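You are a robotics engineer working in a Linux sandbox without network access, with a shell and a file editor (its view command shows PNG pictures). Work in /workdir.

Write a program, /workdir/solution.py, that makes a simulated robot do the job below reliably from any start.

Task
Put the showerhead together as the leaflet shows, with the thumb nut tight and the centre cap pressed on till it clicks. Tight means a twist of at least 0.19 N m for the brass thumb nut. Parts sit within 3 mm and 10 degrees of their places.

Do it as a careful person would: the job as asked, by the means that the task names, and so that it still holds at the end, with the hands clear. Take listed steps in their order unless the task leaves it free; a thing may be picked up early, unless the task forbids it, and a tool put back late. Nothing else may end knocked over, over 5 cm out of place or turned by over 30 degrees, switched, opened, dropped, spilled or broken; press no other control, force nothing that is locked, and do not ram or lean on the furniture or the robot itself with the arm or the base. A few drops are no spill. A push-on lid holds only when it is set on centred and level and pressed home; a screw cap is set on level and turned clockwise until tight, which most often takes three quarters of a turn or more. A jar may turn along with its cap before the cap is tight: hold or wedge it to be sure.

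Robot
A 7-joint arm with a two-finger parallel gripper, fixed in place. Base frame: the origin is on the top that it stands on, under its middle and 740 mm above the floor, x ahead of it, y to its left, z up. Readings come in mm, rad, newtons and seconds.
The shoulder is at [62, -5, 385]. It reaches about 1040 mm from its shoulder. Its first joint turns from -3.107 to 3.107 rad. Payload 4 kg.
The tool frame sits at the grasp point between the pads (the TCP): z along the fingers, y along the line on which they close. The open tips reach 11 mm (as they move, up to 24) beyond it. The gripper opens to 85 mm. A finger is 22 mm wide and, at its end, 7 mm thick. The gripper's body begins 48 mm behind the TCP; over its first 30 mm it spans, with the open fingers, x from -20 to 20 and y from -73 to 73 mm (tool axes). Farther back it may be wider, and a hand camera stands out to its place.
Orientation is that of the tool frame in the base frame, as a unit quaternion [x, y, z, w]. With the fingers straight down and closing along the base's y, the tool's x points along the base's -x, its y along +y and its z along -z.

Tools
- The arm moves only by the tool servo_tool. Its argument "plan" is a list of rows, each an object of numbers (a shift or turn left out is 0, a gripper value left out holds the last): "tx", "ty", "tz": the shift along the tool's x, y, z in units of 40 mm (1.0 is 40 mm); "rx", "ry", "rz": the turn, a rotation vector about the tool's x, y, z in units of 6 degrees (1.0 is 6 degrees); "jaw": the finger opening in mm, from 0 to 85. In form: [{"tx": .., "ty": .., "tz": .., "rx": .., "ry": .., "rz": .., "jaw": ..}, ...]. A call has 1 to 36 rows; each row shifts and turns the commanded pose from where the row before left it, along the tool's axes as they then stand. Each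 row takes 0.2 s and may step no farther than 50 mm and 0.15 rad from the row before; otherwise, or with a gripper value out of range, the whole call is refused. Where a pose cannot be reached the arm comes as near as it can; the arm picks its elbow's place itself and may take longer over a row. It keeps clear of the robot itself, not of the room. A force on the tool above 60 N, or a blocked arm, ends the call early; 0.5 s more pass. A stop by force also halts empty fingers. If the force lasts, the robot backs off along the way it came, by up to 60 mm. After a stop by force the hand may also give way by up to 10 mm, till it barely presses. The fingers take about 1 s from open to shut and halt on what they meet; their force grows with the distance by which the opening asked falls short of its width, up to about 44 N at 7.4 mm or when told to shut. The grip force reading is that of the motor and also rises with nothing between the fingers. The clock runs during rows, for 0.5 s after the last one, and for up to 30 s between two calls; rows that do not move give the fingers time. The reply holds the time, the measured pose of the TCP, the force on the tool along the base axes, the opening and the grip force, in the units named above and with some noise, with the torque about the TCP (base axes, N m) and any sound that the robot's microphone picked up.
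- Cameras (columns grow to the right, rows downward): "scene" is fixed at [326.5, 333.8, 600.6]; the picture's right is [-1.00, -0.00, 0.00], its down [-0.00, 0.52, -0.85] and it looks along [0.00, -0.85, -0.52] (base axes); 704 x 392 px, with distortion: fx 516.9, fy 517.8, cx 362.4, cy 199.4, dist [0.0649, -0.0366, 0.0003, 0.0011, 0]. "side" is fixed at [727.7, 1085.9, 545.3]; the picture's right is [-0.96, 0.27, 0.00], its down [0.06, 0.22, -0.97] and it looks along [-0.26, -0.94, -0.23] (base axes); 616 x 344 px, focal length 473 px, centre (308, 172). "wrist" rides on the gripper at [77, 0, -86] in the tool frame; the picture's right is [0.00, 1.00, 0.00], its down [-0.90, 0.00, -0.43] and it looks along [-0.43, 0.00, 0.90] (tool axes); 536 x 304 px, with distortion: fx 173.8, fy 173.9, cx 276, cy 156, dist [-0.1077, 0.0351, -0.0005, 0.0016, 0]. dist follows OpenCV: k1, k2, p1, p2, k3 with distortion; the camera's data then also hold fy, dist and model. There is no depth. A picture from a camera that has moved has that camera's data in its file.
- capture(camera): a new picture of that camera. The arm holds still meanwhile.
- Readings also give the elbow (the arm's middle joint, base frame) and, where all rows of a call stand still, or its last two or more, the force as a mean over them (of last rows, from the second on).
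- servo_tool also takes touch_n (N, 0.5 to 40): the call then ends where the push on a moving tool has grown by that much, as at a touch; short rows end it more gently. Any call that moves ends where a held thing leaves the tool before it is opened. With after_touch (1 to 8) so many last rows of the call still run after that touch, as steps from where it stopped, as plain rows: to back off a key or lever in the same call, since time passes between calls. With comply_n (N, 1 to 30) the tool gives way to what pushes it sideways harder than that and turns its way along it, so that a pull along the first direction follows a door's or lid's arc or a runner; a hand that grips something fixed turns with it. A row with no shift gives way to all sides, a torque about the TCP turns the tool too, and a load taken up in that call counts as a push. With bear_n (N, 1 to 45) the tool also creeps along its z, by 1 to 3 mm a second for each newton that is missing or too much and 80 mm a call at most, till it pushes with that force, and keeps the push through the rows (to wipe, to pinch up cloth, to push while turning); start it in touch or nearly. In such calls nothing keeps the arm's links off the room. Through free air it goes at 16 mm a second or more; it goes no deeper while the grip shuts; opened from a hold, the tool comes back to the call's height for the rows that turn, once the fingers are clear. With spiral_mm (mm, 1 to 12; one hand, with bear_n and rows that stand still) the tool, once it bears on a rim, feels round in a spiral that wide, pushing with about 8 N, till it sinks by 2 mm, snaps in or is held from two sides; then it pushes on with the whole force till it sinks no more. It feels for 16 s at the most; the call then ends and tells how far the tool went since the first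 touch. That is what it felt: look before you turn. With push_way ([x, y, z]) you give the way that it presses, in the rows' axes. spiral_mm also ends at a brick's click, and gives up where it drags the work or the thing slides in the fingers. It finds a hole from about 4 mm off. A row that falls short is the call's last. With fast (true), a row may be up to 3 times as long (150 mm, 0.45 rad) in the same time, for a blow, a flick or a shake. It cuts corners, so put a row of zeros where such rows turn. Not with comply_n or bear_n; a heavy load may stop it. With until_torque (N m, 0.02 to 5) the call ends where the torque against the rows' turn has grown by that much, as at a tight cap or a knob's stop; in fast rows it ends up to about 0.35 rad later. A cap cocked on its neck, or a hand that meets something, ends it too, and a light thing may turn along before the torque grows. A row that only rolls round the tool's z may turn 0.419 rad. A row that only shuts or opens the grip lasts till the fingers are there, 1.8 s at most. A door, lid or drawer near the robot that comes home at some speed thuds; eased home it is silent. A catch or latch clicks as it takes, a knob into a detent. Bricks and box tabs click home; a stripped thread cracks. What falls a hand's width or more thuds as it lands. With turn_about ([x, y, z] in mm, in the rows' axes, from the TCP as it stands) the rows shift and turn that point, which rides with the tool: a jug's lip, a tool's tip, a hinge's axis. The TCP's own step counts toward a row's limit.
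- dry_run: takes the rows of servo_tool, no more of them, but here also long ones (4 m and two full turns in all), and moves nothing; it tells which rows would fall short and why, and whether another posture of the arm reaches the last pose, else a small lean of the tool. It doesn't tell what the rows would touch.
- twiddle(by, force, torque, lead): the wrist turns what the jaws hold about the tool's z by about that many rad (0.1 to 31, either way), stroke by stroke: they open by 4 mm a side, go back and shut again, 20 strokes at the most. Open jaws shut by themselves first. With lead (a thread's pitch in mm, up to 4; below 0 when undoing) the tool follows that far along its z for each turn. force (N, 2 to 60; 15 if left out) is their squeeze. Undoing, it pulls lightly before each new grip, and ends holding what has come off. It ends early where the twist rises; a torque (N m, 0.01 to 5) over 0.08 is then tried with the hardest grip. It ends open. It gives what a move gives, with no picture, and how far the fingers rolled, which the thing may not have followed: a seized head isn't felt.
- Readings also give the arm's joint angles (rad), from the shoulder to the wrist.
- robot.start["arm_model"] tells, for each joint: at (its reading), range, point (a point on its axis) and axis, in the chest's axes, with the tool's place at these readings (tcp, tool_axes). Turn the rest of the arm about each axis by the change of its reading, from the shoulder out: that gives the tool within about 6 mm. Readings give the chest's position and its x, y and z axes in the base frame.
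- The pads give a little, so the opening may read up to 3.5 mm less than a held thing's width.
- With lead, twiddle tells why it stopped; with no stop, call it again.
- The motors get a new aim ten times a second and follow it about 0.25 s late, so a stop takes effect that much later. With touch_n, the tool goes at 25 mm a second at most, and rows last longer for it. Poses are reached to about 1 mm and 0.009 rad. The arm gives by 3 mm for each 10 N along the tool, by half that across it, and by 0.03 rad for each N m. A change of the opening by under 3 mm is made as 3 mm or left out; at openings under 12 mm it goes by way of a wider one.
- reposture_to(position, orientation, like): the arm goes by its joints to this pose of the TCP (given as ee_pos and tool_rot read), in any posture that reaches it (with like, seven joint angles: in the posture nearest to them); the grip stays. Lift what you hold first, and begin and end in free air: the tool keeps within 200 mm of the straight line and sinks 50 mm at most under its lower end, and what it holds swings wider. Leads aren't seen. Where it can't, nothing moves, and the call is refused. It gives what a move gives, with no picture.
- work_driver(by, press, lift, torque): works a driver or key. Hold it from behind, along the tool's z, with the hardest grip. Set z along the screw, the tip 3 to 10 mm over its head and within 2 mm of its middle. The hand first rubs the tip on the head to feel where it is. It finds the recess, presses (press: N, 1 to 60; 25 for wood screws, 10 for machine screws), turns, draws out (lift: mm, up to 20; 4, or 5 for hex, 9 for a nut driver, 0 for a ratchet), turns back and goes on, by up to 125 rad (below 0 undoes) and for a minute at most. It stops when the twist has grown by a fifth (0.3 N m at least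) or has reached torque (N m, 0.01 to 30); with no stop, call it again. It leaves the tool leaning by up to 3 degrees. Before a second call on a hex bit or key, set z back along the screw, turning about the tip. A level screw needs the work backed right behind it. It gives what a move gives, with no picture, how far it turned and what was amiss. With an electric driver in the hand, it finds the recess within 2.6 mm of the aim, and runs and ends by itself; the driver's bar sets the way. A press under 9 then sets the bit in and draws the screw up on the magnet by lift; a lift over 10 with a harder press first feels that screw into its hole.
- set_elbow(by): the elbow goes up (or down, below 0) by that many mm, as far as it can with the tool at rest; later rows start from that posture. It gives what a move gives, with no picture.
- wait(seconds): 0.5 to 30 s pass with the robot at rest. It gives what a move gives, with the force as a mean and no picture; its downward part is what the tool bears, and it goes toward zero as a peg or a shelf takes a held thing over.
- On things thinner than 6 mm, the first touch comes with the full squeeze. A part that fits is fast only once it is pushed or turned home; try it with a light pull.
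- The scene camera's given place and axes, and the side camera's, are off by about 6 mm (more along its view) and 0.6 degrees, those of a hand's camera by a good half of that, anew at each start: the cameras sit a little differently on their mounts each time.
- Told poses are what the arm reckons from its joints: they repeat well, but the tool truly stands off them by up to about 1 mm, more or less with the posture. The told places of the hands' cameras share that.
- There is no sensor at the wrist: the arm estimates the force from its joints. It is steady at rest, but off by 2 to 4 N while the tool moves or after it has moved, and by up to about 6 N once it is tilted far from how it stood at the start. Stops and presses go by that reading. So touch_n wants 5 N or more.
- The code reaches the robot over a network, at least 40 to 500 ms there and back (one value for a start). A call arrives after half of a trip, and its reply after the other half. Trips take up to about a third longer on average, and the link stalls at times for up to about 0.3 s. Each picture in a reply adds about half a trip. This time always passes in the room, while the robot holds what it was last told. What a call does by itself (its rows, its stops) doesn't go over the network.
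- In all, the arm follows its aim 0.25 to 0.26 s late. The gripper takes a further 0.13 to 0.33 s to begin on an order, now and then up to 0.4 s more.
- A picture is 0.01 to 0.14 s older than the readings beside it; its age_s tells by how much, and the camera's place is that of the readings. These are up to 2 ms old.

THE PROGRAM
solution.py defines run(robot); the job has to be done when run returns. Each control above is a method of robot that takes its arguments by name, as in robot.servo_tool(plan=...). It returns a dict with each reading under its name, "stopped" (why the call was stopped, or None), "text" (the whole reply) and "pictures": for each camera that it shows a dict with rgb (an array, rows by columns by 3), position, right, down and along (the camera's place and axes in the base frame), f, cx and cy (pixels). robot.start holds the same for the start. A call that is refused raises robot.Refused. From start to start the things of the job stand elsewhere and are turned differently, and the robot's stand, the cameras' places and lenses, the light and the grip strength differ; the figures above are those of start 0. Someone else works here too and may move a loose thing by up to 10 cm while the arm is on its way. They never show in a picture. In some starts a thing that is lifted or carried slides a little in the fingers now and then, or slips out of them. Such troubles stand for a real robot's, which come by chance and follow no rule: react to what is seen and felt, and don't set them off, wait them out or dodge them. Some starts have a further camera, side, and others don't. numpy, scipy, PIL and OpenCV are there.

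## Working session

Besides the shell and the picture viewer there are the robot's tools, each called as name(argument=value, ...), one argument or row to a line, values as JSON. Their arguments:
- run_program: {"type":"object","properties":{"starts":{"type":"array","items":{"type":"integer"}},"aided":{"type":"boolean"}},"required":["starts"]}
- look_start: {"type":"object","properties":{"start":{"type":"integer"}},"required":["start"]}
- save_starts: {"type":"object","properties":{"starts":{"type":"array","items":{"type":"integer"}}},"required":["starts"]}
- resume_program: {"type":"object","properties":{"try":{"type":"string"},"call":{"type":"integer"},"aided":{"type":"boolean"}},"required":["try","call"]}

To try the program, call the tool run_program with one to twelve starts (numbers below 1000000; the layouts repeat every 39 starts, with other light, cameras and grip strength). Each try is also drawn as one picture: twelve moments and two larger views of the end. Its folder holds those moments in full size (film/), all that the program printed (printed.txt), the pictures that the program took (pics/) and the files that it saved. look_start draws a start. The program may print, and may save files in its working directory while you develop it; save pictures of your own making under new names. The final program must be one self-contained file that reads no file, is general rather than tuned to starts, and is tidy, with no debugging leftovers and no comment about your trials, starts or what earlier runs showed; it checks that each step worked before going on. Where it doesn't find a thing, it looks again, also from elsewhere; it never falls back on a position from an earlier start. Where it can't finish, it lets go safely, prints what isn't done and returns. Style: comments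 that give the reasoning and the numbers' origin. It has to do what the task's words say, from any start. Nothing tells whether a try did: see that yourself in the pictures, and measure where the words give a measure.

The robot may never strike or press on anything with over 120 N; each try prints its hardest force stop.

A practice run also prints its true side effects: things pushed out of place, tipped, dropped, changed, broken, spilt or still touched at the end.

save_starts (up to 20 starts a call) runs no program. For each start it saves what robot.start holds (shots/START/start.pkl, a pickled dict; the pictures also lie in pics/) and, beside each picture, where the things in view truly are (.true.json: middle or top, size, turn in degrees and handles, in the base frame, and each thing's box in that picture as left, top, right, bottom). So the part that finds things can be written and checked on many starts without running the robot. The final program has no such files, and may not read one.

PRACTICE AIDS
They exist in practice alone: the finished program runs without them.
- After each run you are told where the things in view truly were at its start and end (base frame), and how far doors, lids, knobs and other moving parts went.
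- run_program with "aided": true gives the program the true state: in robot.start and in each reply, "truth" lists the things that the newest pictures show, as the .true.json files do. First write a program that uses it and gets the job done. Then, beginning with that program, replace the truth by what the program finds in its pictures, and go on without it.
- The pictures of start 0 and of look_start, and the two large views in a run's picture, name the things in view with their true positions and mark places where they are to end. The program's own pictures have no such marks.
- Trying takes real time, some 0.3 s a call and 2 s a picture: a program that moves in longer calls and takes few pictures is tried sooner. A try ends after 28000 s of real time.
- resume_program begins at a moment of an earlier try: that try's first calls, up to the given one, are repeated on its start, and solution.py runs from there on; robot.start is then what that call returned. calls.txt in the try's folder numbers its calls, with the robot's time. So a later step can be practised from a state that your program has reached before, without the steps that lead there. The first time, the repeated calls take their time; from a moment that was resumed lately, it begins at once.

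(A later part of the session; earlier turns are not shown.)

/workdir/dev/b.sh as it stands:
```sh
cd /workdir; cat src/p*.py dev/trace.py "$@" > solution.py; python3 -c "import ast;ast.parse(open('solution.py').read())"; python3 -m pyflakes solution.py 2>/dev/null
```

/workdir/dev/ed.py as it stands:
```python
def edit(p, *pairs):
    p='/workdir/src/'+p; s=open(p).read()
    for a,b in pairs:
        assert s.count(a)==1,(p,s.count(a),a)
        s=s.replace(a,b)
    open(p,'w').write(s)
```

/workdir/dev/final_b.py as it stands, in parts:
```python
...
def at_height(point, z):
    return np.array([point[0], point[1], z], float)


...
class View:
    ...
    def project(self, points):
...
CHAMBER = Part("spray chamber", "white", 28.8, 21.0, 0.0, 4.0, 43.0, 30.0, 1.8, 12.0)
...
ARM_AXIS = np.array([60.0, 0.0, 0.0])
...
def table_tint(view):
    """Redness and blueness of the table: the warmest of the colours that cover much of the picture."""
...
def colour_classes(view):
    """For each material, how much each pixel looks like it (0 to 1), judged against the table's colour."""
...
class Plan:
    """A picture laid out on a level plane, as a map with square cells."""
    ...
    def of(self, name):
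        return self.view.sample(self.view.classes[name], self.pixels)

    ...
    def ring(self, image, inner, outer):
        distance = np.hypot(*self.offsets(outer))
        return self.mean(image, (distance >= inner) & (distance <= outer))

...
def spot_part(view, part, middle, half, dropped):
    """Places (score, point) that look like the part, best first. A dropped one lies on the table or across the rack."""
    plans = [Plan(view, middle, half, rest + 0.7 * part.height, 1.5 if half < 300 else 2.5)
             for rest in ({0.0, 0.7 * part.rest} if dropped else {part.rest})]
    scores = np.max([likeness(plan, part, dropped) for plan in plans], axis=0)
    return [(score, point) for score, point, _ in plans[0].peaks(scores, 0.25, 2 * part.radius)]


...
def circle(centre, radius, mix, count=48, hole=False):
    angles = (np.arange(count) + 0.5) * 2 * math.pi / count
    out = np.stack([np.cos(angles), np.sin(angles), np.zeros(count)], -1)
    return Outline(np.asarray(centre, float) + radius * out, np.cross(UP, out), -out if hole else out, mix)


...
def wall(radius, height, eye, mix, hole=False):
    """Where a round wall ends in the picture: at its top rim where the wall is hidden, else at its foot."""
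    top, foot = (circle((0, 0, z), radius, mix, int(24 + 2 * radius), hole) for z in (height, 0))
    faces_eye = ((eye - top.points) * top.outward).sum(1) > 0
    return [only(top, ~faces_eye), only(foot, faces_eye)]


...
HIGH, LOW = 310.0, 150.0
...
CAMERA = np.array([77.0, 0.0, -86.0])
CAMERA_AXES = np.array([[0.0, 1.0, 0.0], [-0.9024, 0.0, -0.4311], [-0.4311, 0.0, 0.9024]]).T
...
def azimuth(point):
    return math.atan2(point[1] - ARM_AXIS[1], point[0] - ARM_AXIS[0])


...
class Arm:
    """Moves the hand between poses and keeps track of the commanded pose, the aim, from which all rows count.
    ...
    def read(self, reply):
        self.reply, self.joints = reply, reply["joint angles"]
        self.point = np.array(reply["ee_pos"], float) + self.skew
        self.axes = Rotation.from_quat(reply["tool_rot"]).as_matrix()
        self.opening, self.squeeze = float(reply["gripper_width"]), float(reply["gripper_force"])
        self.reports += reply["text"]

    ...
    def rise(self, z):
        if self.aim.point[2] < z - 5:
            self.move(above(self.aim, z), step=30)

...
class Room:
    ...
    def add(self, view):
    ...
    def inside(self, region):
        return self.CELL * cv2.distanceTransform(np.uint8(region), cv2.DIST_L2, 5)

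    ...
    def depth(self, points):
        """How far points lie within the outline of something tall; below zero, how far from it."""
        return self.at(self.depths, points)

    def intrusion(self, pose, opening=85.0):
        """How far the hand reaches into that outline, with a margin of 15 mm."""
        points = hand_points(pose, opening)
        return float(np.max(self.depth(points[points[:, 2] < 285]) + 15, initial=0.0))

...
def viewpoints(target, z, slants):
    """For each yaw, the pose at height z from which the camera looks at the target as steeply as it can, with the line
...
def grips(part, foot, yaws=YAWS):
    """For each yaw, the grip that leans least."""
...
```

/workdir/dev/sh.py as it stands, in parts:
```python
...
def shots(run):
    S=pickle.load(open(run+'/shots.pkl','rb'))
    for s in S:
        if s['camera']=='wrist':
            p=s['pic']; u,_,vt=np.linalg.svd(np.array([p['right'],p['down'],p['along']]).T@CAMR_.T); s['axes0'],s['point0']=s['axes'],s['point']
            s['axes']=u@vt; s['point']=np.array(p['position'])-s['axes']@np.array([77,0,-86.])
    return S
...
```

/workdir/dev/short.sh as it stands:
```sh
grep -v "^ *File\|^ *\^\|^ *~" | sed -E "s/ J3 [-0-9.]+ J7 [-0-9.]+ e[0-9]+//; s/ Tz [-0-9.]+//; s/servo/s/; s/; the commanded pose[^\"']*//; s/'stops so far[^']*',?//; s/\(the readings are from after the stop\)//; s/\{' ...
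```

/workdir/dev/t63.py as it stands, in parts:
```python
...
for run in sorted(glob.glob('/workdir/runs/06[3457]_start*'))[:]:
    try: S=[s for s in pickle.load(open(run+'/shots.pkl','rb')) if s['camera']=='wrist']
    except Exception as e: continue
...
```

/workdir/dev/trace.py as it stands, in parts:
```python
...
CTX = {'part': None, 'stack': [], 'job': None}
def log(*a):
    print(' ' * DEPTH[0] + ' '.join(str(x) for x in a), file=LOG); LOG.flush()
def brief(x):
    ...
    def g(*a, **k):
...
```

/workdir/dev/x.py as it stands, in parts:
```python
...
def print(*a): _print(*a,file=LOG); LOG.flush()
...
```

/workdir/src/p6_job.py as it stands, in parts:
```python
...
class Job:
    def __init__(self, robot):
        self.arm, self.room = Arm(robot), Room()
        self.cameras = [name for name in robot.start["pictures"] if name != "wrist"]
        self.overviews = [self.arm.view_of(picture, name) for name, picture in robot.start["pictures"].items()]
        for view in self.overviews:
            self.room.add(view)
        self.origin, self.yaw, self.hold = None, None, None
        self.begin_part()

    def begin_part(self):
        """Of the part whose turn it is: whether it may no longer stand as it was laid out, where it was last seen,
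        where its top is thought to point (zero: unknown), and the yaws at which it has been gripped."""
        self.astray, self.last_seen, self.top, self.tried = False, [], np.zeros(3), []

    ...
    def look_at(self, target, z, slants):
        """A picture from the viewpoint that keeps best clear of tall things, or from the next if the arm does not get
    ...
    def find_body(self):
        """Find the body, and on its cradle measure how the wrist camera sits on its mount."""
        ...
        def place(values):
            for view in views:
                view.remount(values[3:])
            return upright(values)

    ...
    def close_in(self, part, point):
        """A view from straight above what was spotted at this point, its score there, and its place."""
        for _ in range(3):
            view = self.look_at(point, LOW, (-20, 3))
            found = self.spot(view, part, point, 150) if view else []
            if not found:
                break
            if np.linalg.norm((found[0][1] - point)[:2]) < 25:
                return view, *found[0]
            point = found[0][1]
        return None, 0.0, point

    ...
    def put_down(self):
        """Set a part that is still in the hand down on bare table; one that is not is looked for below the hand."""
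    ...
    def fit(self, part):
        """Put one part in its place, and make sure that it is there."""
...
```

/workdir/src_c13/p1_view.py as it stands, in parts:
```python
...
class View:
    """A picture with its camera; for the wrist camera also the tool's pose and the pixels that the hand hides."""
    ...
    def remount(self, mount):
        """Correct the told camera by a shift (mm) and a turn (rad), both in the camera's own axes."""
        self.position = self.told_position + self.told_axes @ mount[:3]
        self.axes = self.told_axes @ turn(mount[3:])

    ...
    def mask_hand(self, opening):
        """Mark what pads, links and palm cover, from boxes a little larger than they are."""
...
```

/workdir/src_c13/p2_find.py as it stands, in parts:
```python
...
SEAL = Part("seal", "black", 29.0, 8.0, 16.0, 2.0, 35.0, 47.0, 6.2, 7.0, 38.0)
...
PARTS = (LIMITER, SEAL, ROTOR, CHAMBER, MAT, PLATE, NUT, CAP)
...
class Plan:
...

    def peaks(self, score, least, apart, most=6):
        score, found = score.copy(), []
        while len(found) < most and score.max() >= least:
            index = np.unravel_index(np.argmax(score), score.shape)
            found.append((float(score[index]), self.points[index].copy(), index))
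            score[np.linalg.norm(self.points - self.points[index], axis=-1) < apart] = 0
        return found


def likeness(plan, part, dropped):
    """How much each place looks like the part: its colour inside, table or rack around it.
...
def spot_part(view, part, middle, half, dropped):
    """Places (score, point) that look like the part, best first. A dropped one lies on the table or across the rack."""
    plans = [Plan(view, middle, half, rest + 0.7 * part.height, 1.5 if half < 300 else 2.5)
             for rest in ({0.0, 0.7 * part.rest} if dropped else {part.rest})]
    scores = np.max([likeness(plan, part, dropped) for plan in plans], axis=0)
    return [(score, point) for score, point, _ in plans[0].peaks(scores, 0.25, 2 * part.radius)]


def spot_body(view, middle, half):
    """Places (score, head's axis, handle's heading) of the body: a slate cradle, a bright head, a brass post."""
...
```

View /tmp/v.png

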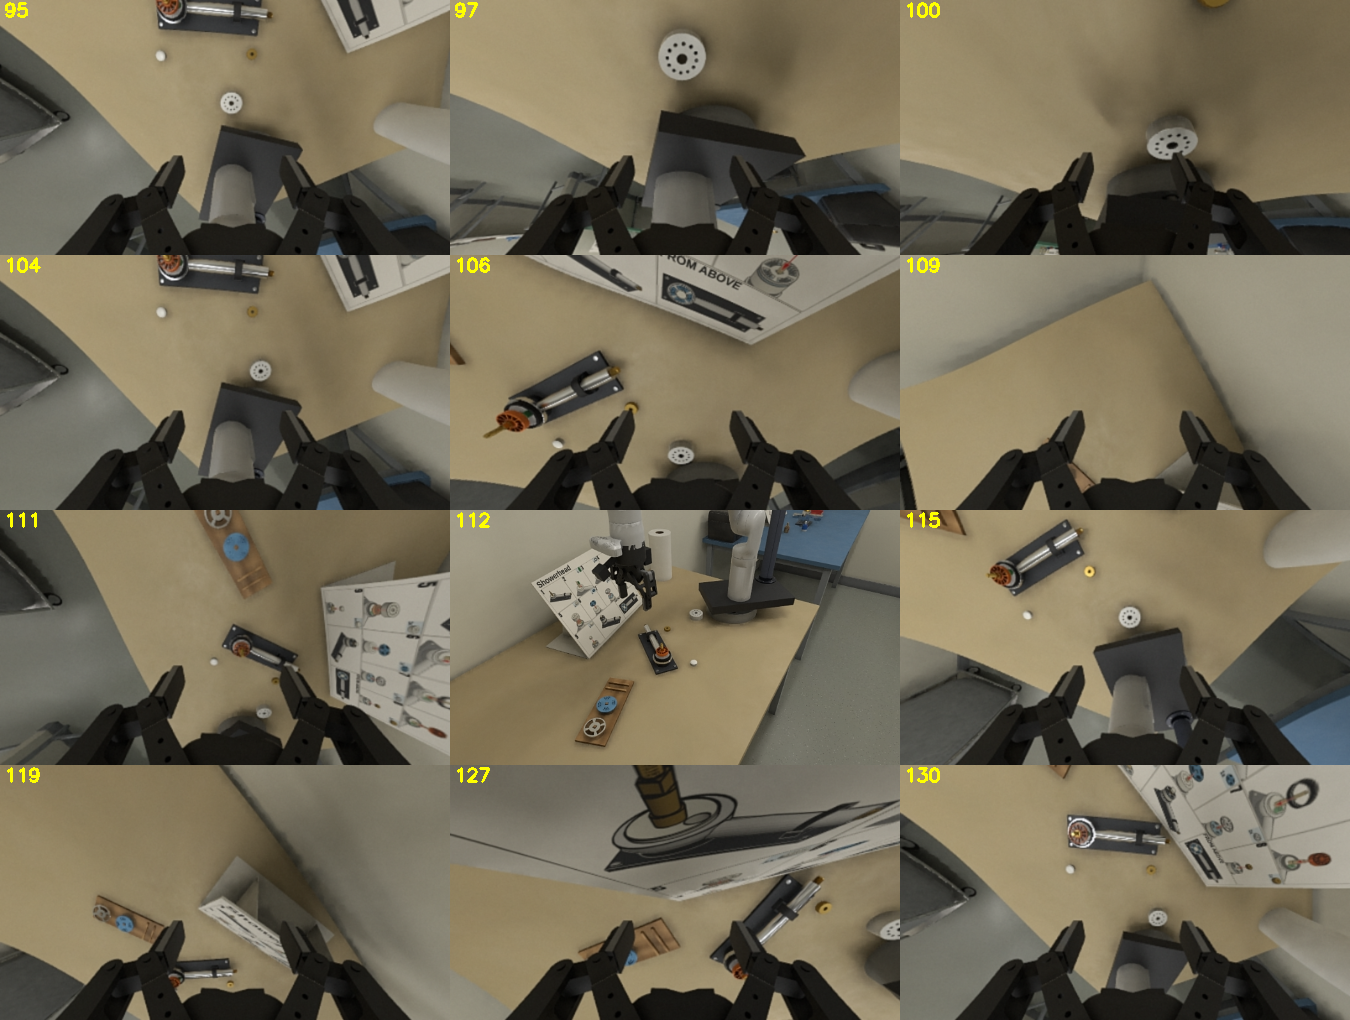

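```bash
cd /workdir; cat src/p1_view.py | sed -n 20,112p; cat > /tmp/t1.py <<'E'
import glob,cv2,numpy as np,os,json,sys
exec(''.join(open(f).read() for f in sorted(glob.glob('/workdir/src/p*.py'))))
run='/workdir/runs/101_start282'
calls=[int(l.split()[0]) for l in open(run+'/calls.txt') if 'capture' in l]
fs=[f for f in sorted(glob.glob(run+'/pics/*.png')) if not os.path.basename(f).startswith('000')]
d=dict(zip(calls,fs))
def load(f,tint=None):
    j=json.load(open(f[:-4]+'.json')); j['rgb']=cv2.imread(f)[...,::-1].copy()
    v=View(j)
    if 'wrist' in f:
        axes=v.told_axes@CAMERA_AXES.T; v.tool=(v.told_position-axes@CAMERA,axes); v.remount(np.zeros(6)); v.mask_hand(85)
    v.tint=table_tint(v) if tint is None else tint; v.classes=colour_classes(v); return v
if __name__=='__main__':
  tint=np.median([table_tint(load(d[c])) for c in calls[:20]],axis=0)
  ims=[]
  for c in (95,104,115,130):
    v=load(d[c],tint); p=np.array([22.,-168,0]) if c>95 else np.array([107.,-176,0])
    plan=Plan(v,p,60,0.7*21,1.5); r=28.8
    own=plan.of('white'); inside=plan.ring(own,.3*r,.9*r); i=np.unravel_index(np.argmax(inside),inside.shape)
    print(c,plan.points[i],'inside',inside[i],'beside',plan.ring(own,r+4,r+10)[i],'oak',plan.ring(plan.of('oak'),0,r+10)[i],'ground',plan.ring(plan.of('ground'),r+5,r+14)[i],'slate',plan.ring(plan.of('slate'),r+5,r+14)[i],[spot_part(v,CHAMBER,p,150,x)[:1] for x in (0,1)])
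    ims.append(np.hstack([v.rgb[...,::-1].astype(np.uint8),(255*np.dstack([v.classes['white'],v.classes['table'],v.classes['oak']])).astype(np.uint8)]))
  cv2.imwrite('/tmp/v.png',np.vstack(ims[:3]))
E
python3 /tmp/t1.py
```

```text
class Trouble(Exception):
    """A step that cannot be done."""


class Miss(Trouble):
    """An attempt that failed and may be made again."""


def heading(angle):
    return np.array([math.cos(angle), math.sin(angle), 0.0])


def turn(vector):
    return Rotation.from_rotvec(vector).as_matrix()


def wrap(angle, period=2 * math.pi):
    return (angle + period / 2) % period - period / 2


def at_height(point, z):
    return np.array([point[0], point[1], z], float)


def tip_reach(opening):
    """How far the finger tips stand beyond the TCP: they swing on 57 mm links, 11 mm when open, 24 when shut."""
    return math.sqrt(57.1 ** 2 - (opening / 2 - 5.4) ** 2) - 32.45


def box_corners(xs, ys, zs):
    return np.array([[x, y, z] for x in xs for y in ys for z in zs], float)


# ======== Pictures, and spotting things in them

class View:
    """A picture with its camera; for the wrist camera also the tool's pose and the pixels that the hand hides."""

    def __init__(self, picture):
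        self.rgb = np.asarray(picture["rgb"], np.float32)
        self.focal = np.array([picture["f"], picture.get("fy", picture["f"])], float)
        self.centre = np.array([picture["cx"], picture["cy"]], float)
        self.dist = np.array(picture.get("dist", np.zeros(5)), float)
        self.told_position = np.array(picture["position"], float)
        u, _, vt = np.linalg.svd(np.array([picture["right"], picture["down"], picture["along"]], float).T)
        self.told_axes = u @ vt
        self.remount(np.zeros(6))
        self.free = np.ones(self.rgb.shape[:2], np.float32)
        self.tool, self.pose, self.tint, self.classes = None, None, None, None

    def remount(self, mount):
        """Correct the told camera by a shift (mm) and a turn (rad), both in the camera's own axes."""
        self.position = self.told_position + self.told_axes @ mount[:3]
        self.axes = self.told_axes @ turn(mount[3:])

    def project(self, points):
        c = (np.asarray(points, float) - self.position) @ self.axes
        depth = np.maximum(c[..., 2], 1e-3)
        x, y = c[..., 0] / depth, c[..., 1] / depth
        k1, k2, p1, p2, k3 = self.dist
        r2 = x * x + y * y
        # The lens polynomial folds back outside the picture, so it is frozen there.
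        q = np.minimum(r2, 4.0 if self.tool else 1.0)
        gain = 1 + q * (k1 + q * (k2 + q * k3))
        x, y = np.clip(x, -5, 5), np.clip(y, -5, 5)
        xd = x * gain + 2 * p1 * x * y + p2 * (q + 2 * x * x)
        yd = y * gain + p1 * (q + 2 * y * y) + 2 * p2 * x * y
        return np.stack([xd, yd], -1) * self.focal + self.centre

    def mask_hand(self, opening):
        """Mark what pads, links and palm cover, from boxes a little larger than they are."""
        origin, axes = self.tool
        half, tip = opening / 2, tip_reach(opening)
        boxes = [box_corners((-38, 38), (-42, 42), (-90, -62))]
        for side in (-1, 1):
            boxes.append(box_corners((-12, 12), (side * (half - 0.7), side * (half + 9)), (tip - 40, tip + 1)))
            boxes.append(box_corners((-15, 15), (side * (half + 5), side * (half + 18)), (tip - 40, tip - 18)))
            boxes.append(np.vstack([box_corners((-21, 21), (side * (half + 1), side * (half + 32)), (tip - 38,)),
                                    box_corners((-21, 21), (side * 4, side * 75), (-75,))]))
        for box in boxes:
            outline = cv2.convexHull(self.project(origin + box @ axes.T).astype(np.float32))
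            cv2.fillConvexPoly(self.free, np.round(outline).astype(np.int32), 0.0)

    @staticmethod
    def sample(image, pixels):
        pixels = np.asarray(pixels, np.float32)
        grid = pixels.reshape(-1, 1, 2) if pixels.ndim == 2 else pixels
        values = cv2.remap(image, grid[..., 0], grid[..., 1], cv2.INTER_LINEAR, borderValue=0)
        return values.reshape(pixels.shape[:-1] + image.shape[2:])

    def shows(self, pixels):
        return self.sample(self.free, pixels) > 0.99
95 [ 107.  -174.5   14.7] inside 0.9988841 beside 0.00011133961 oak 0.0 ground 0.9999637 slate -1.03680514e-20 [[(0.9987728595733643, array([ 107. , -174.5,   14.7]))], [(0.9987728595733643, array([ 107. , -174.5,   14.7]))]]
104 [  22.  -166.5   14.7] inside 1.0 beside 0.0013065089 oak 0.0 ground 0.9363135 slate -9.0615083e-20 [[(0.9986934661865234, array([  22. , -166.5,   14.7]))], [(0.9986934661865234, array([  22. , -166.5,   14.7]))]]
115 [  22.  -166.5   14.7] inside 1.0 beside 0.0006178759 oak 0.0 ground 0.9814849 slate -2.456072e-19 [[(0.9993821382522583, array([  22. , -166.5,   14.7]))], [(0.9993821382522583, array([  22. , -166.5,   14.7]))]]
130 [  22.  -165.    14.7] inside 0.9999215 beside 0.0120337065 oak 0.0 ground 0.8249789 slate -1.033892e-20 [[(0.9919474124908447, array([  23.5, -165. ,   14.7]))], [(0.9919474124908447, array([  23.5, -165. ,   14.7]))]]
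```

View /tmp/v.png

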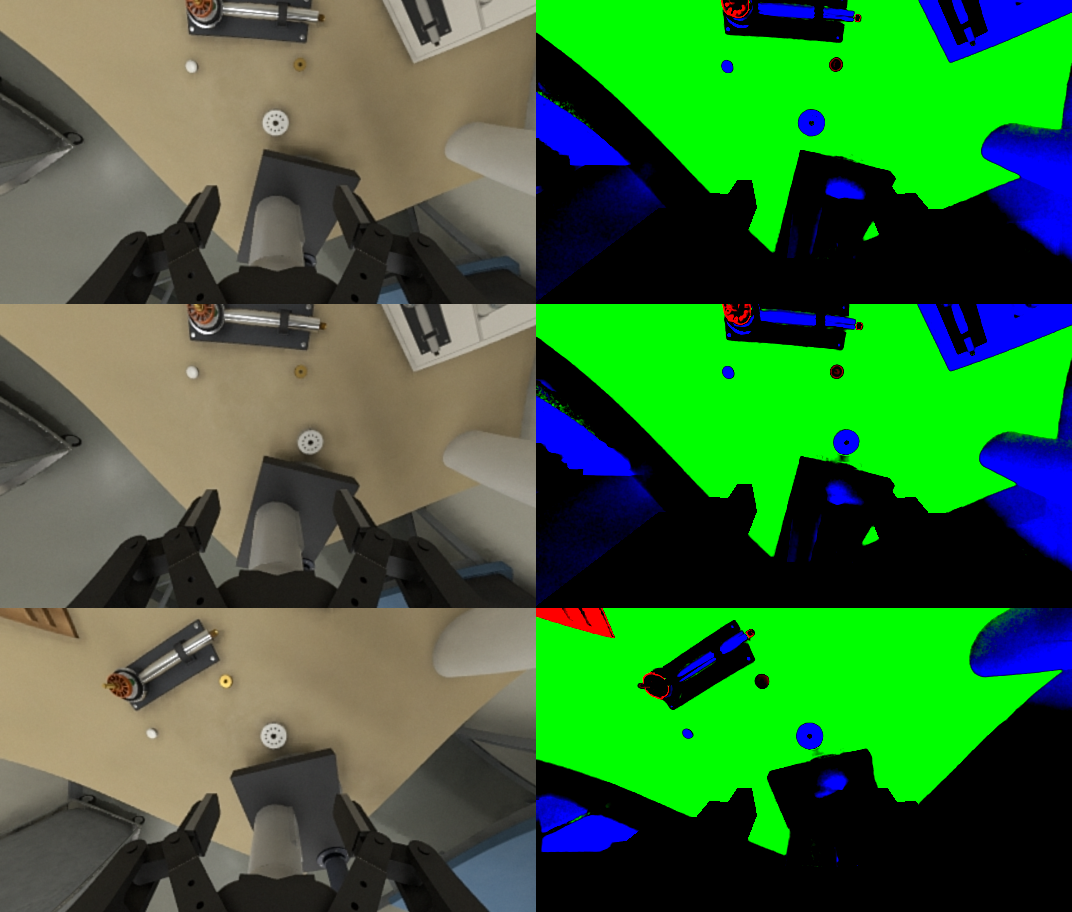

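```bash
cd /workdir; python3 - <<'E'
exec(''.join(open(f).read() for f in sorted(__import__('glob').glob('/workdir/src/p*.py'))))
for p in ([22,-168,14.7],[60,-150,14.7],[100,-130,5],[170,0,5]):
    p=np.array(p,float)
    print(p,[len(list(viewpoints(p,LOW,s))) for s in ((-20,3),(-20,-20))],len(list(viewpoints(p,HIGH,(-15,-15)))),[(round(math.degrees(g.yaw-azimuth(p)))%360,round(math.degrees(g.lean))) for g in grips(CHAMBER,at_height(p,0))][::2])
E
python3 - <<'E'
exec(open('/workdir/dev/ed.py').read())
edit('p6_job.py',('''        """A view from straight above what was spotted at this point, its score there, and its place."""
        for _ in range(3):
            view = self.look_at(point, LOW, (-20, 3))
''','''        """A view from straight above what was spotted at this point, its score there, and its place. Next to the robot,
        the arm cannot fold enough for that, and looks in from further out."""
        for _ in range(3):
            view = self.look_at(point, LOW, (-20, 3))
            if view is None and np.linalg.norm(point - ARM_AXIS) < 250:
                view = self.look_at(point, LOW, (-20, -20))
'''))
E
cat > dev/x_r3.py <<'E'

# ---------------- practice: resume, part as laid out
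def _run(robot):
    robot.start['pictures'] = {c: robot.r.capture(camera=c)['pictures'][c] for c in ('scene', 'side', 'wrist')}
    job = Job(robot); CTX['job'] = job; job.arm.rise(LOW); job.find_body()
    try: job.fit(PART); print('fitted')
    except Trouble as e: print('TROUBLE', e)
    job.put_down()
PART = CHAMBER
E
sh dev/b.sh dev/x_r3.py
```

```text
[  22.  -168.    14.7] [0, 5] 9 [(308, -24), (318, -24), (328, -24), (338, -20), (348, -20), (358, -20), (8, -20), (18, -20), (28, -20), (38, -24), (48, -24)]
[  60.  -150.    14.7] [0, 5] 9 [(335, -24), (345, -24), (355, -24), (5, -24), (15, -24), (25, -24)]
[ 100. -130.    5.] [0, 5] 9 []
[170.   0.   5.] [0, 5] 9 []
```

resume_program(
  try="runs/101_start282",
  call=104,
)

```text
start 282: the program ran to its end; ended at 249 s after 47 calls; force stops 0; side effects: none; picture: runs/102_start282/film.png
truly, at the start (base frame, mm): green flow limiter middle [204.0, -230.0, 10.0], turned -110.0 degrees; black seal middle [370.0, -511.0, 20.0], turned 157.0 degrees; orange rotor middle [191.0, -482.0, 5.0], turned 76.0 degrees; white spray chamber middle [107.0, -176.0, 11.0], turned 10.0 degrees; blue nozzle mat middle [441.0, -542.0, 25.0], turned 177.0 degrees; chrome face plate middle [513.0, -573.0, 22.0], turned 142.0 degrees; brass thumb nut middle [90.0, -305.0, 5.0], turned 159.0 degrees; white centre cap middle [308.0, -248.0, 7.0], turned -152.0 degrees
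truly, at the end (base frame, mm): green flow limiter middle [268.0, -356.0, 41.0], turned 115.0 degrees; black seal middle [282.0, -353.0, 39.0], turned -123.0 degrees; orange rotor middle [283.0, -353.0, 55.0], turned 73.0 degrees; white spray chamber middle [282.0, -354.0, 54.0], turned 64.0 degrees; blue nozzle mat middle [441.0, -542.0, 25.0], turned 177.0 degrees; chrome face plate middle [513.0, -573.0, 22.0], turned 142.0 degrees; brass thumb nut middle [90.0, -305.0, 5.0], turned 159.0 degrees; white centre cap middle [308.0, -248.0, 7.0], turned -152.0 degrees; oak peg board middle [441.0, -542.0, 13.0], turned 157.0 degrees; leaflet middle [-21.0, -572.0, 133.0], turned 147.0 degrees
fitted
```

```bash
cd /workdir; cat dev/x_r3.py > dev/x_r4.py; cat >> dev/x_r4.py <<'E'
_spot_part = spot_part
def spot_part(view, part, middle, half, dropped):
    return [(s, p) for s, p in _spot_part(view, part, middle, half, dropped) if np.linalg.norm(p[:2] - [22, -168]) > 70]
_look_at = Job.look_at
def look_at(self, target, z, slants):
    log('LOOK', target, z, 'depth', self.room.depth(target))
    v = _look_at(self, target, z, slants)
    if v: log('  AT', brief(v.pose), 'intr', self.room.intrusion(v.pose))
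    pickle.dump((self.room.ground, self.room.depths), open('room.pkl', 'wb'))
    return v
Job.look_at = look_at
_travel = Arm.travel
def travel(self, goal, z, jaw=None, step=40.0):
    log('  GO', brief(goal), z, 'intr', CTX['job'].room.intrusion(goal))
    return _travel(self, goal, z, jaw, step)
Arm.travel = travel
E
sh dev/b.sh dev/x_r4.py
```

```text
(no output)
```

resume_program(
  try="runs/101_start282",
  call=104,
)

```text
start 282: the program ran to its end; ended at 601 s after 302 calls; force stops 4, the hardest at 84 N; side effects: none; picture: runs/103_start282/film.png
truly, at the start (base frame, mm): green flow limiter middle [204.0, -230.0, 10.0], turned -110.0 degrees; black seal middle [370.0, -511.0, 20.0], turned 157.0 degrees; orange rotor middle [191.0, -482.0, 5.0], turned 76.0 degrees; white spray chamber middle [107.0, -176.0, 11.0], turned 10.0 degrees; blue nozzle mat middle [441.0, -542.0, 25.0], turned 177.0 degrees; chrome face plate middle [513.0, -573.0, 22.0], turned 142.0 degrees; brass thumb nut middle [90.0, -305.0, 5.0], turned 159.0 degrees; white centre cap middle [308.0, -248.0, 7.0], turned -152.0 degrees
truly, at the end (base frame, mm): green flow limiter middle [268.0, -356.0, 41.0], turned 115.0 degrees; black seal middle [282.0, -353.0, 39.0], turned -123.0 degrees; orange rotor middle [283.0, -353.0, 55.0], turned 73.0 degrees; white spray chamber middle [22.0, -168.0, 11.0], turned 3.0 degrees; blue nozzle mat middle [441.0, -542.0, 25.0], turned 177.0 degrees; chrome face plate middle [513.0, -573.0, 22.0], turned 142.0 degrees; brass thumb nut middle [90.0, -305.0, 5.0], turned 159.0 degrees; white centre cap middle [308.0, -248.0, 7.0], turned -152.0 degrees; oak peg board middle [441.0, -542.0, 13.0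], turned 157.0 degrees
TROUBLE the spray chamber was not found
```

```bash
cd /workdir; awk '/> fit spray/,0' runs/103_start282/log.txt | grep -E "LOOK|GO|stopped|< spot|> locate" | sh dev/short.sh 150 | head -64; echo ....; grep -n -B4 "stopped" runs/103_start282/log.txt | grep -E "GO|stopped" | sh dev/short.sh 200 | tail -12; python3 - <<'E'
import pickle,cv2,numpy as np
g,d=pickle.load(open('runs/103_start282/room.pkl','rb'))
im=np.dstack([(d>0)*255,g*200,(d>60)*255]).astype(np.uint8)[::-1]
im=cv2.resize(im,None,fx=2,fy=2,interpolation=cv2.INTER_NEAREST)
for x in range(-1000,1001,200):
    cv2.putText(im,str(x),(int((x+1150)/2.5),12),0,0.35,(255,255,255)); cv2.putText(im,str(x),(0,int((1150-x)/2.5)),0,0.35,(255,255,255))
cv2.imwrite('/tmp/v.png',im[300:])
E
```

```text
 LOOK [ 283.07 -354.62 0. ] 310.0 depth -252.64345
 GO P([ 242.07 -289.45 310. ],-58,0) 310.0 intr 0.0
 > locate spray chamber 
 < spot [[0.45,[ 115. -730. 14.7]],[0.35,[ 192.5 -605. 14.7]],[0.26,[-117.5 -392.5 14.7]]]
 < spot [[0.50,[ 370. -925. 14.7]],[0.30,[ 322.5 -240. 14.7]],[0.29,[-210. -617.5 14.7]],[0.26,[ 215. -610. 14.7]]]
 < spot [[0.36,[ -45. -435. 14.7]],[0.33,[-255. -475. 14.7]],[0.29,[-142.5 -380. 14.7]],[0.27,[-432.5 -372.5 14.7]],[0.26,[-347.5 -225. 14.7]]]
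 < spot [[0.45,[ 182.5 -610. 14.7]]]
 LOOK [ 370. -925. 14.7] 310.0 depth -53.937996
 GO P([ 323.99 -787.72 310. ],-71,32) 310.0 intr 0.0
 < spot 
 LOOK [ 182.5 -610. 14.7] 310.0 depth 17.9845
 GO P([ 187.46 -634.68 310. ],-79,0) 310.0 intr 0.0
 < spot 
 < spot [[0.40,[ 112.5 -730. 14.7]],[0.35,[ 192.5 -605. 14.7]],[0.27,[-117.5 -392.5 14.7]],[0.26,[-335. -235. 14.7]]]
 < spot [[0.50,[ 370. -925. 14.7]],[0.32,[-212.5 -615. 14.7]],[0.30,[ 322.5 -240. 14.7]],[0.27,[ 215. -610. 14.7]]]
 LOOK [ 112.5 -730. 14.7] 310.0 depth 15.984499
 GO P([ 111.33 -713.79 310. ],-86,8) 310.0 intr 0.0
 < spot [[0.38,[ 94. -733.5 14.7]],[0.34,[ 175. -609. 14.7]]]
 LOOK [ 94. -733.5 14.7] 150.0 depth -35.9845
 GO P([ 158.83 -691.95 150. ],-147,0) 150.0 intr 10.0
 #28 t223 s9 [ 131.35 -712.18 269.2 ] F [2.8 0.1 5.1] w 84.4 g 0.1 [ 'stopped in row 8: the force on the tool passed its limit at 75 N ; c=m'] 
 GO P([ 129.37 -665.1 150. ],-117,0) 150.0 intr 20.0
 #29 t225 s4 [ 123.95 -704.48 268.9 ] F [ 3.3 -0.3 6.5] w 84.0 g 0.2 [ 'stopped in row 4: the force on the tool passed its limit at 84 N ; c=m'] 
 GO P([ 90.43 -656.58 150. ],-87,0) 150.0 intr 35.0
 #30 t227 s5 [ 109.15 -692.28 266.1 ] F [ 5.1 -0.5 7.5] w 82.8 g 0.1 [ 'stopped in row 4: the force on the tool passed its limit at 65 N ; c=m'] 
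 LOOK [ 175. -609. 14.7] 150.0 depth -99.922485
 GO P([ 200.46 -536.33 150. ],-109,0) 150.0 intr 0.0
 < spot [[0.35,[ 190. -612. 14.7]]]
 LOOK [ 322.5 -240. 14.7] 310.0 depth -262.98456
 GO P([ 341.08 -256.98 310. ],-42,0) 310.0 intr 0.0
 < spot [[0.45,[ 88. -524. 14.7]],[0.28,[ 58. -474.5 14.7]]]
 LOOK [ 88. -524. 14.7] 150.0 depth -10.984499
 GO P([ 83.89 -447.11 150. ],-87,0) 150.0 intr 35.0
 < spot [[0.35,[ 167.5 -588.5 14.7]]]
 LOOK [ 167.5 -588.5 14.7] 150.0 depth -90.9845
 GO P([ 193.39 -515.98 150. ],-110,0) 150.0 intr 0.0
 < spot [[0.32,[ 190. -614. 14.7]]]
 LOOK [ 190. -614. 14.7] 150.0 depth -115.90698
 GO P([ 174.05 -538.67 150. ],-78,0) 150.0 intr 0.0
 < spot [[0.38,[ 188.5 -612.5 14.7]]]
 LOOK [ 58. -474.5 14.7] 150.0 depth -31.984499
 GO P([ 58.32 -397.5 150. ],-90,0) 150.0 intr 10.0
 < spot [[0.43,[ 112. -548. 14.7]],[0.27,[ -86. -402.5 14.7]]]
 LOOK [ 112. -548. 14.7] 150.0 depth -30.0
 GO P([ 188.66 -540.73 150. ],-175,0) 310.0 intr 10.0
 < spot [[0.27,[ 202. -677. 14.7]],[0.25,[ 197.5 -611. 14.7]]]
 LOOK [ 202. -677. 14.7] 150.0 depth -138.81396
 GO P([ 186.19 -601.64 150. ],-78,0) 150.0 intr 0.0
 < spot [[0.33,[ 184. -611. 14.7]],[0.32,[ 109. -723.5 14.7]]]
 LOOK [ 295. -680. 0.] 310.0 depth -233.70546
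 GO P([ 290.28 -666.35 310. ],-71,8) 310.0 intr 0.0
 < spot [[0.38,[ 92. -535. 14.7]],[0.35,[ 186.5 -610. 14.7]]]
 LOOK [ 92. -535. 14.7] 150.0 depth -10.0
 GO P([ 87.4 -458.14 150. ],-87,0) 150.0 intr 30.0
 < spot [[0.34,[ 198.5 -607. 14.7]]]
 LOOK [ 198.5 -607. 14.7] 150.0 depth -123.93799
 GO P([ 181.37 -531.93 150. ],-77,0) 150.0 intr 0.0
 < spot [[0.39,[ 188. -613. 14.7]]]
 LOOK [ 186.5 -610. 14.7] 150.0 depth -109.922485
 GO P([ 210.66 -536.89 150. ],-108,0) 150.0 intr 0.0
 < spot [[0.37,[ 188. -613. 14.7]]]
 < spot [[0.43,[ 117.5 -727.5 14.7]],[0.34,[ 202.5 -605. 14.7]],[0.27,[ -90. -375. 14.7]],[0.25,[-337.5 -235. 14.7]]]
 < spot [[0.43,[ 382.5 -922.5 14.7]],[0.30,[ 322.5 -240. 14.7]],[0.25,[ 225. -607.5 14.7]]]
 LOOK [ -90. -375. 14.7] 310.0 depth -35.968998
....
69- GO P([ 158.83 -691.95 150. ],-147,0) 150.0 intr 10.0
70: #28 t223 s9 [ 131.35 -712.18 269.2 ] F [2.8 0.1 5.1] w 84.4 g 0.1 [ 'stopped in row 8: the force on the tool passed its limit at 75 N ; c=m'] 
71- GO P([ 129.37 -665.1 150. ],-117,0) 150.0 intr 20.0
72: #29 t225 s4 [ 123.95 -704.48 268.9 ] F [ 3.3 -0.3 6.5] w 84.0 g 0.2 [ 'stopped in row 4: the force on the tool passed its limit at 84 N ; c=m'] 
73- GO P([ 90.43 -656.58 150. ],-87,0) 150.0 intr 35.0
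74: #30 t227 s5 [ 109.15 -692.28 266.1 ] F [ 5.1 -0.5 7.5] w 82.8 g 0.1 [ 'stopped in row 4: the force on the tool passed its limit at 65 N ; c=m'] 
562- GO P([ 135.51 -824.05 150. ],-52,32) 150.0 intr 0.0
565: #197 t457 s1 [ 144.99 -822.88 178.3 ] F [2.8 3.5 4.2] w 85.5 g 0.3 [ 'stopped in row 1: the force on the tool passed its limit at 64 N ; c=m'] 
```

View /tmp/v.png

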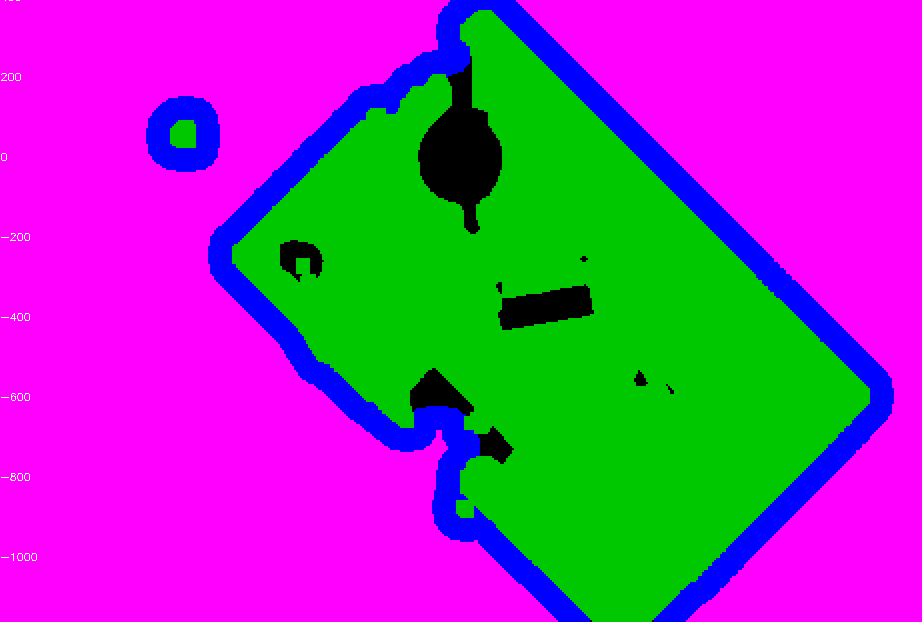

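```bash
cd /workdir; python3 - <<'E'
exec(open('/workdir/dev/ed.py').read())
edit('p2_find.py',('''    def peaks(self, score, least, apart, most=6):
''','''    def bulky(self):
        """What is neither ground nor cradle and covers 150 square cm, twice as much as the body: the leaflet, a wall."""
        other = np.uint8(self.seen - self.of("ground") - self.of("slate") > 0.5)
        _, labels, stats, _ = cv2.connectedComponentsWithStats(other, connectivity=4)
        return np.float32(other * (stats[labels, cv2.CC_STAT_AREA] * self.cell ** 2 > 15000))

    def peaks(self, score, least, apart, most=6):
'''),('''    scores = np.max([likeness(plan, part, dropped) for plan in plans], axis=0)
''','''    scores = np.max([likeness(plan, part, dropped) for plan in plans], axis=0)
    if part is not SEAL:
        # The leaflet's corners and drawings score up to 0.5, and a close look at them would bring the hand down on it.
        scores *= (scores > 0.6) | (plans[0].ring(plans[0].bulky(), 0, part.radius) < 0.2)
'''))
edit('p6_job.py',('''                self.room.add(view)
                return view
        return None
''','''                self.room.add(view)
                return view
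            if self.arm.reply["stopped"]:
                # Something stands here that is not on the map.
                self.arm.rise(HIGH)
                break
        return None
'''))
E
cat > /tmp/t2.py <<'E'
import glob,cv2,numpy as np,os,json,sys,pickle
src=''.join(open(f).read() for f in sorted(glob.glob('/workdir/src/p*.py')))
exec(src)
def old_spot(view, part, middle, half, dropped):
    plans = [Plan(view, middle, half, rest + 0.7 * part.height, 1.5 if half < 300 else 2.5) for rest in ({0.0, 0.7 * part.rest} if dropped else {part.rest})]
    scores = np.max([likeness(plan, part, dropped) for plan in plans], axis=0)
    return [(score, point) for score, point, _ in plans[0].peaks(scores, 0.25, 2 * part.radius)]
crops={'gone':[], 'kept':[]}
for run in sys.argv[2:]:
    S=pickle.load(open(run+'/shots.pkl','rb')); tints=[]
    for s in S:
        if s['camera']!='wrist': continue
        v=View(s['pic']); axes=v.told_axes@CAMERA_AXES.T; v.tool=(v.told_position-axes@CAMERA,axes); v.remount(s['mount']); v.mask_hand(s['opening'])
        if len(tints)<12: tints.append(table_tint(v))
        if 'locate' not in s['stack'] or not s['part']: continue
        part=[p for p in PARTS if p.name==s['part']][0]
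        if part is SEAL: continue
        v.tint=np.median(tints,axis=0); v.classes=colour_classes(v)
        high=v.position[2]>300; mid=at_height(v.position,0); half=290 if high else 150
        a=old_spot(v,part,mid,half,True)
        if not any(x[0]<=0.6 for x in a[:2]): continue
        b=spot_part(v,part,mid,half,True)
        for kind,lst in (('gone',[x for x in a[:2] if not any(np.linalg.norm(x[1]-y[1])<15 for y in b)]),('kept',[y for y in b[:2] if y[0]<=0.6])):
            for sc,p in lst:
                u=v.project(p); im=cv2.getRectSubPix(v.rgb[...,::-1].astype(np.uint8).copy(),(70,70) if high else (110,110),(float(u[0]),float(u[1]))); im=cv2.resize(im,(100,100)); cv2.circle(im,(50,50),2,(0,0,255),-1)
                cv2.putText(im,f'{part.name.split()[-1][:4]} {sc:.2f}',(2,11),0,0.4,(0,255,255),1); crops[kind].append(im)
rows=[]
for k in ('gone','kept'):
    ims=crops[k]; print(k,len(ims)); ims=ims[::max(1,len(ims)//int(sys.argv[1]))][:int(sys.argv[1])+15]
    while len(ims)%15 or not ims: ims.append(np.zeros((100,100,3),np.uint8))
    rows+=[np.hstack(ims[i:i+15]) for i in range(0,len(ims),15)]+[np.full((10,1500,3),255,np.uint8)]
cv2.imwrite('/tmp/v.png',np.vstack(rows))
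E
time python3 /tmp/t2.py 30 runs/103_start282; ls -S runs/*/shots.pkl | wc -l
```

```text
gone 96
kept 40
235
real	0m8.143s
user	0m8.054s
sys	0m0.458s
```

View /tmp/v.png

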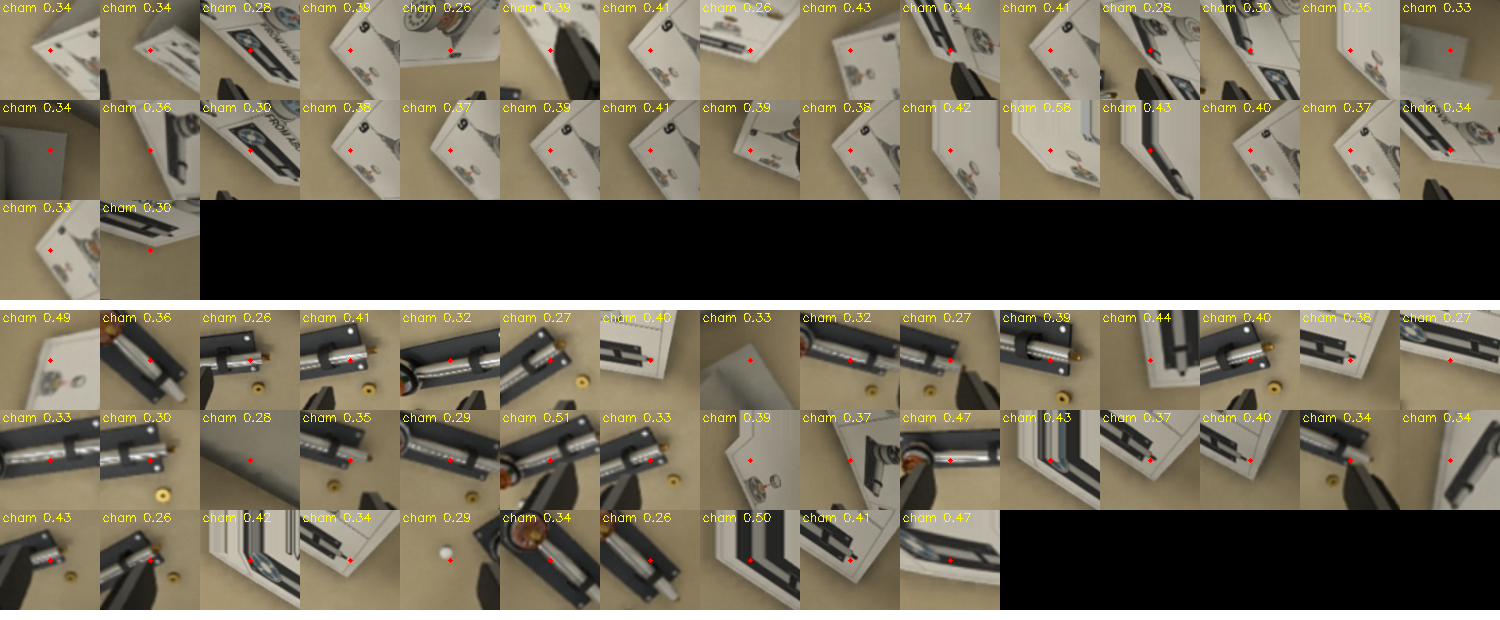

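```bash
cd /workdir; python3 - <<'E'
exec(open('/workdir/dev/ed.py').read())
edit('p2_find.py',('''        """What is neither ground nor cradle and covers 150 square cm, twice as much as the body: the leaflet, a wall."""
        other = np.uint8(self.seen - self.of("ground") - self.of("slate") > 0.5)
        _, labels, stats, _ = cv2.connectedComponentsWithStats(other, connectivity=4)
        return np.float32(other * (stats[labels, cv2.CC_STAT_AREA] * self.cell ** 2 > 15000))
''','''        """What is neither ground nor cradle, and either runs out of sight or is twice as large as the body."""
        other = np.pad(np.uint8(self.of("ground") + self.of("slate") < 0.5), 1, constant_values=1)
        _, labels, stats, _ = cv2.connectedComponentsWithStats(other, connectivity=4)
        large = (labels == labels[0, 0]) | (stats[labels, cv2.CC_STAT_AREA] * self.cell ** 2 > 15000)
        return (other * large)[1:-1, 1:-1] * self.seen
'''))
E
python3 /tmp/t2.py 30 runs/103_start282; cp /tmp/v.png /tmp/v1.png
R=$(grep -l "set_right\|thud\|left the tool" runs/0[5-9]*/log.txt | xargs -n1 dirname | while read d; do [ -f $d/shots.pkl ] && echo $d; done); echo $R | wc -w; time timeout 200 python3 /tmp/t2.py 75 $R; python3 -c "
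import cv2,numpy as np
a=cv2.imread('/tmp/v1.png');b=cv2.imread('/tmp/v.png');cv2.imwrite('/tmp/v.png',np.vstack([a[310:],b]))"
```

```text
gone 124
kept 12
37
gone 59
kept 141
real	0m58.033s
user	0m55.557s
sys	0m2.332s
```

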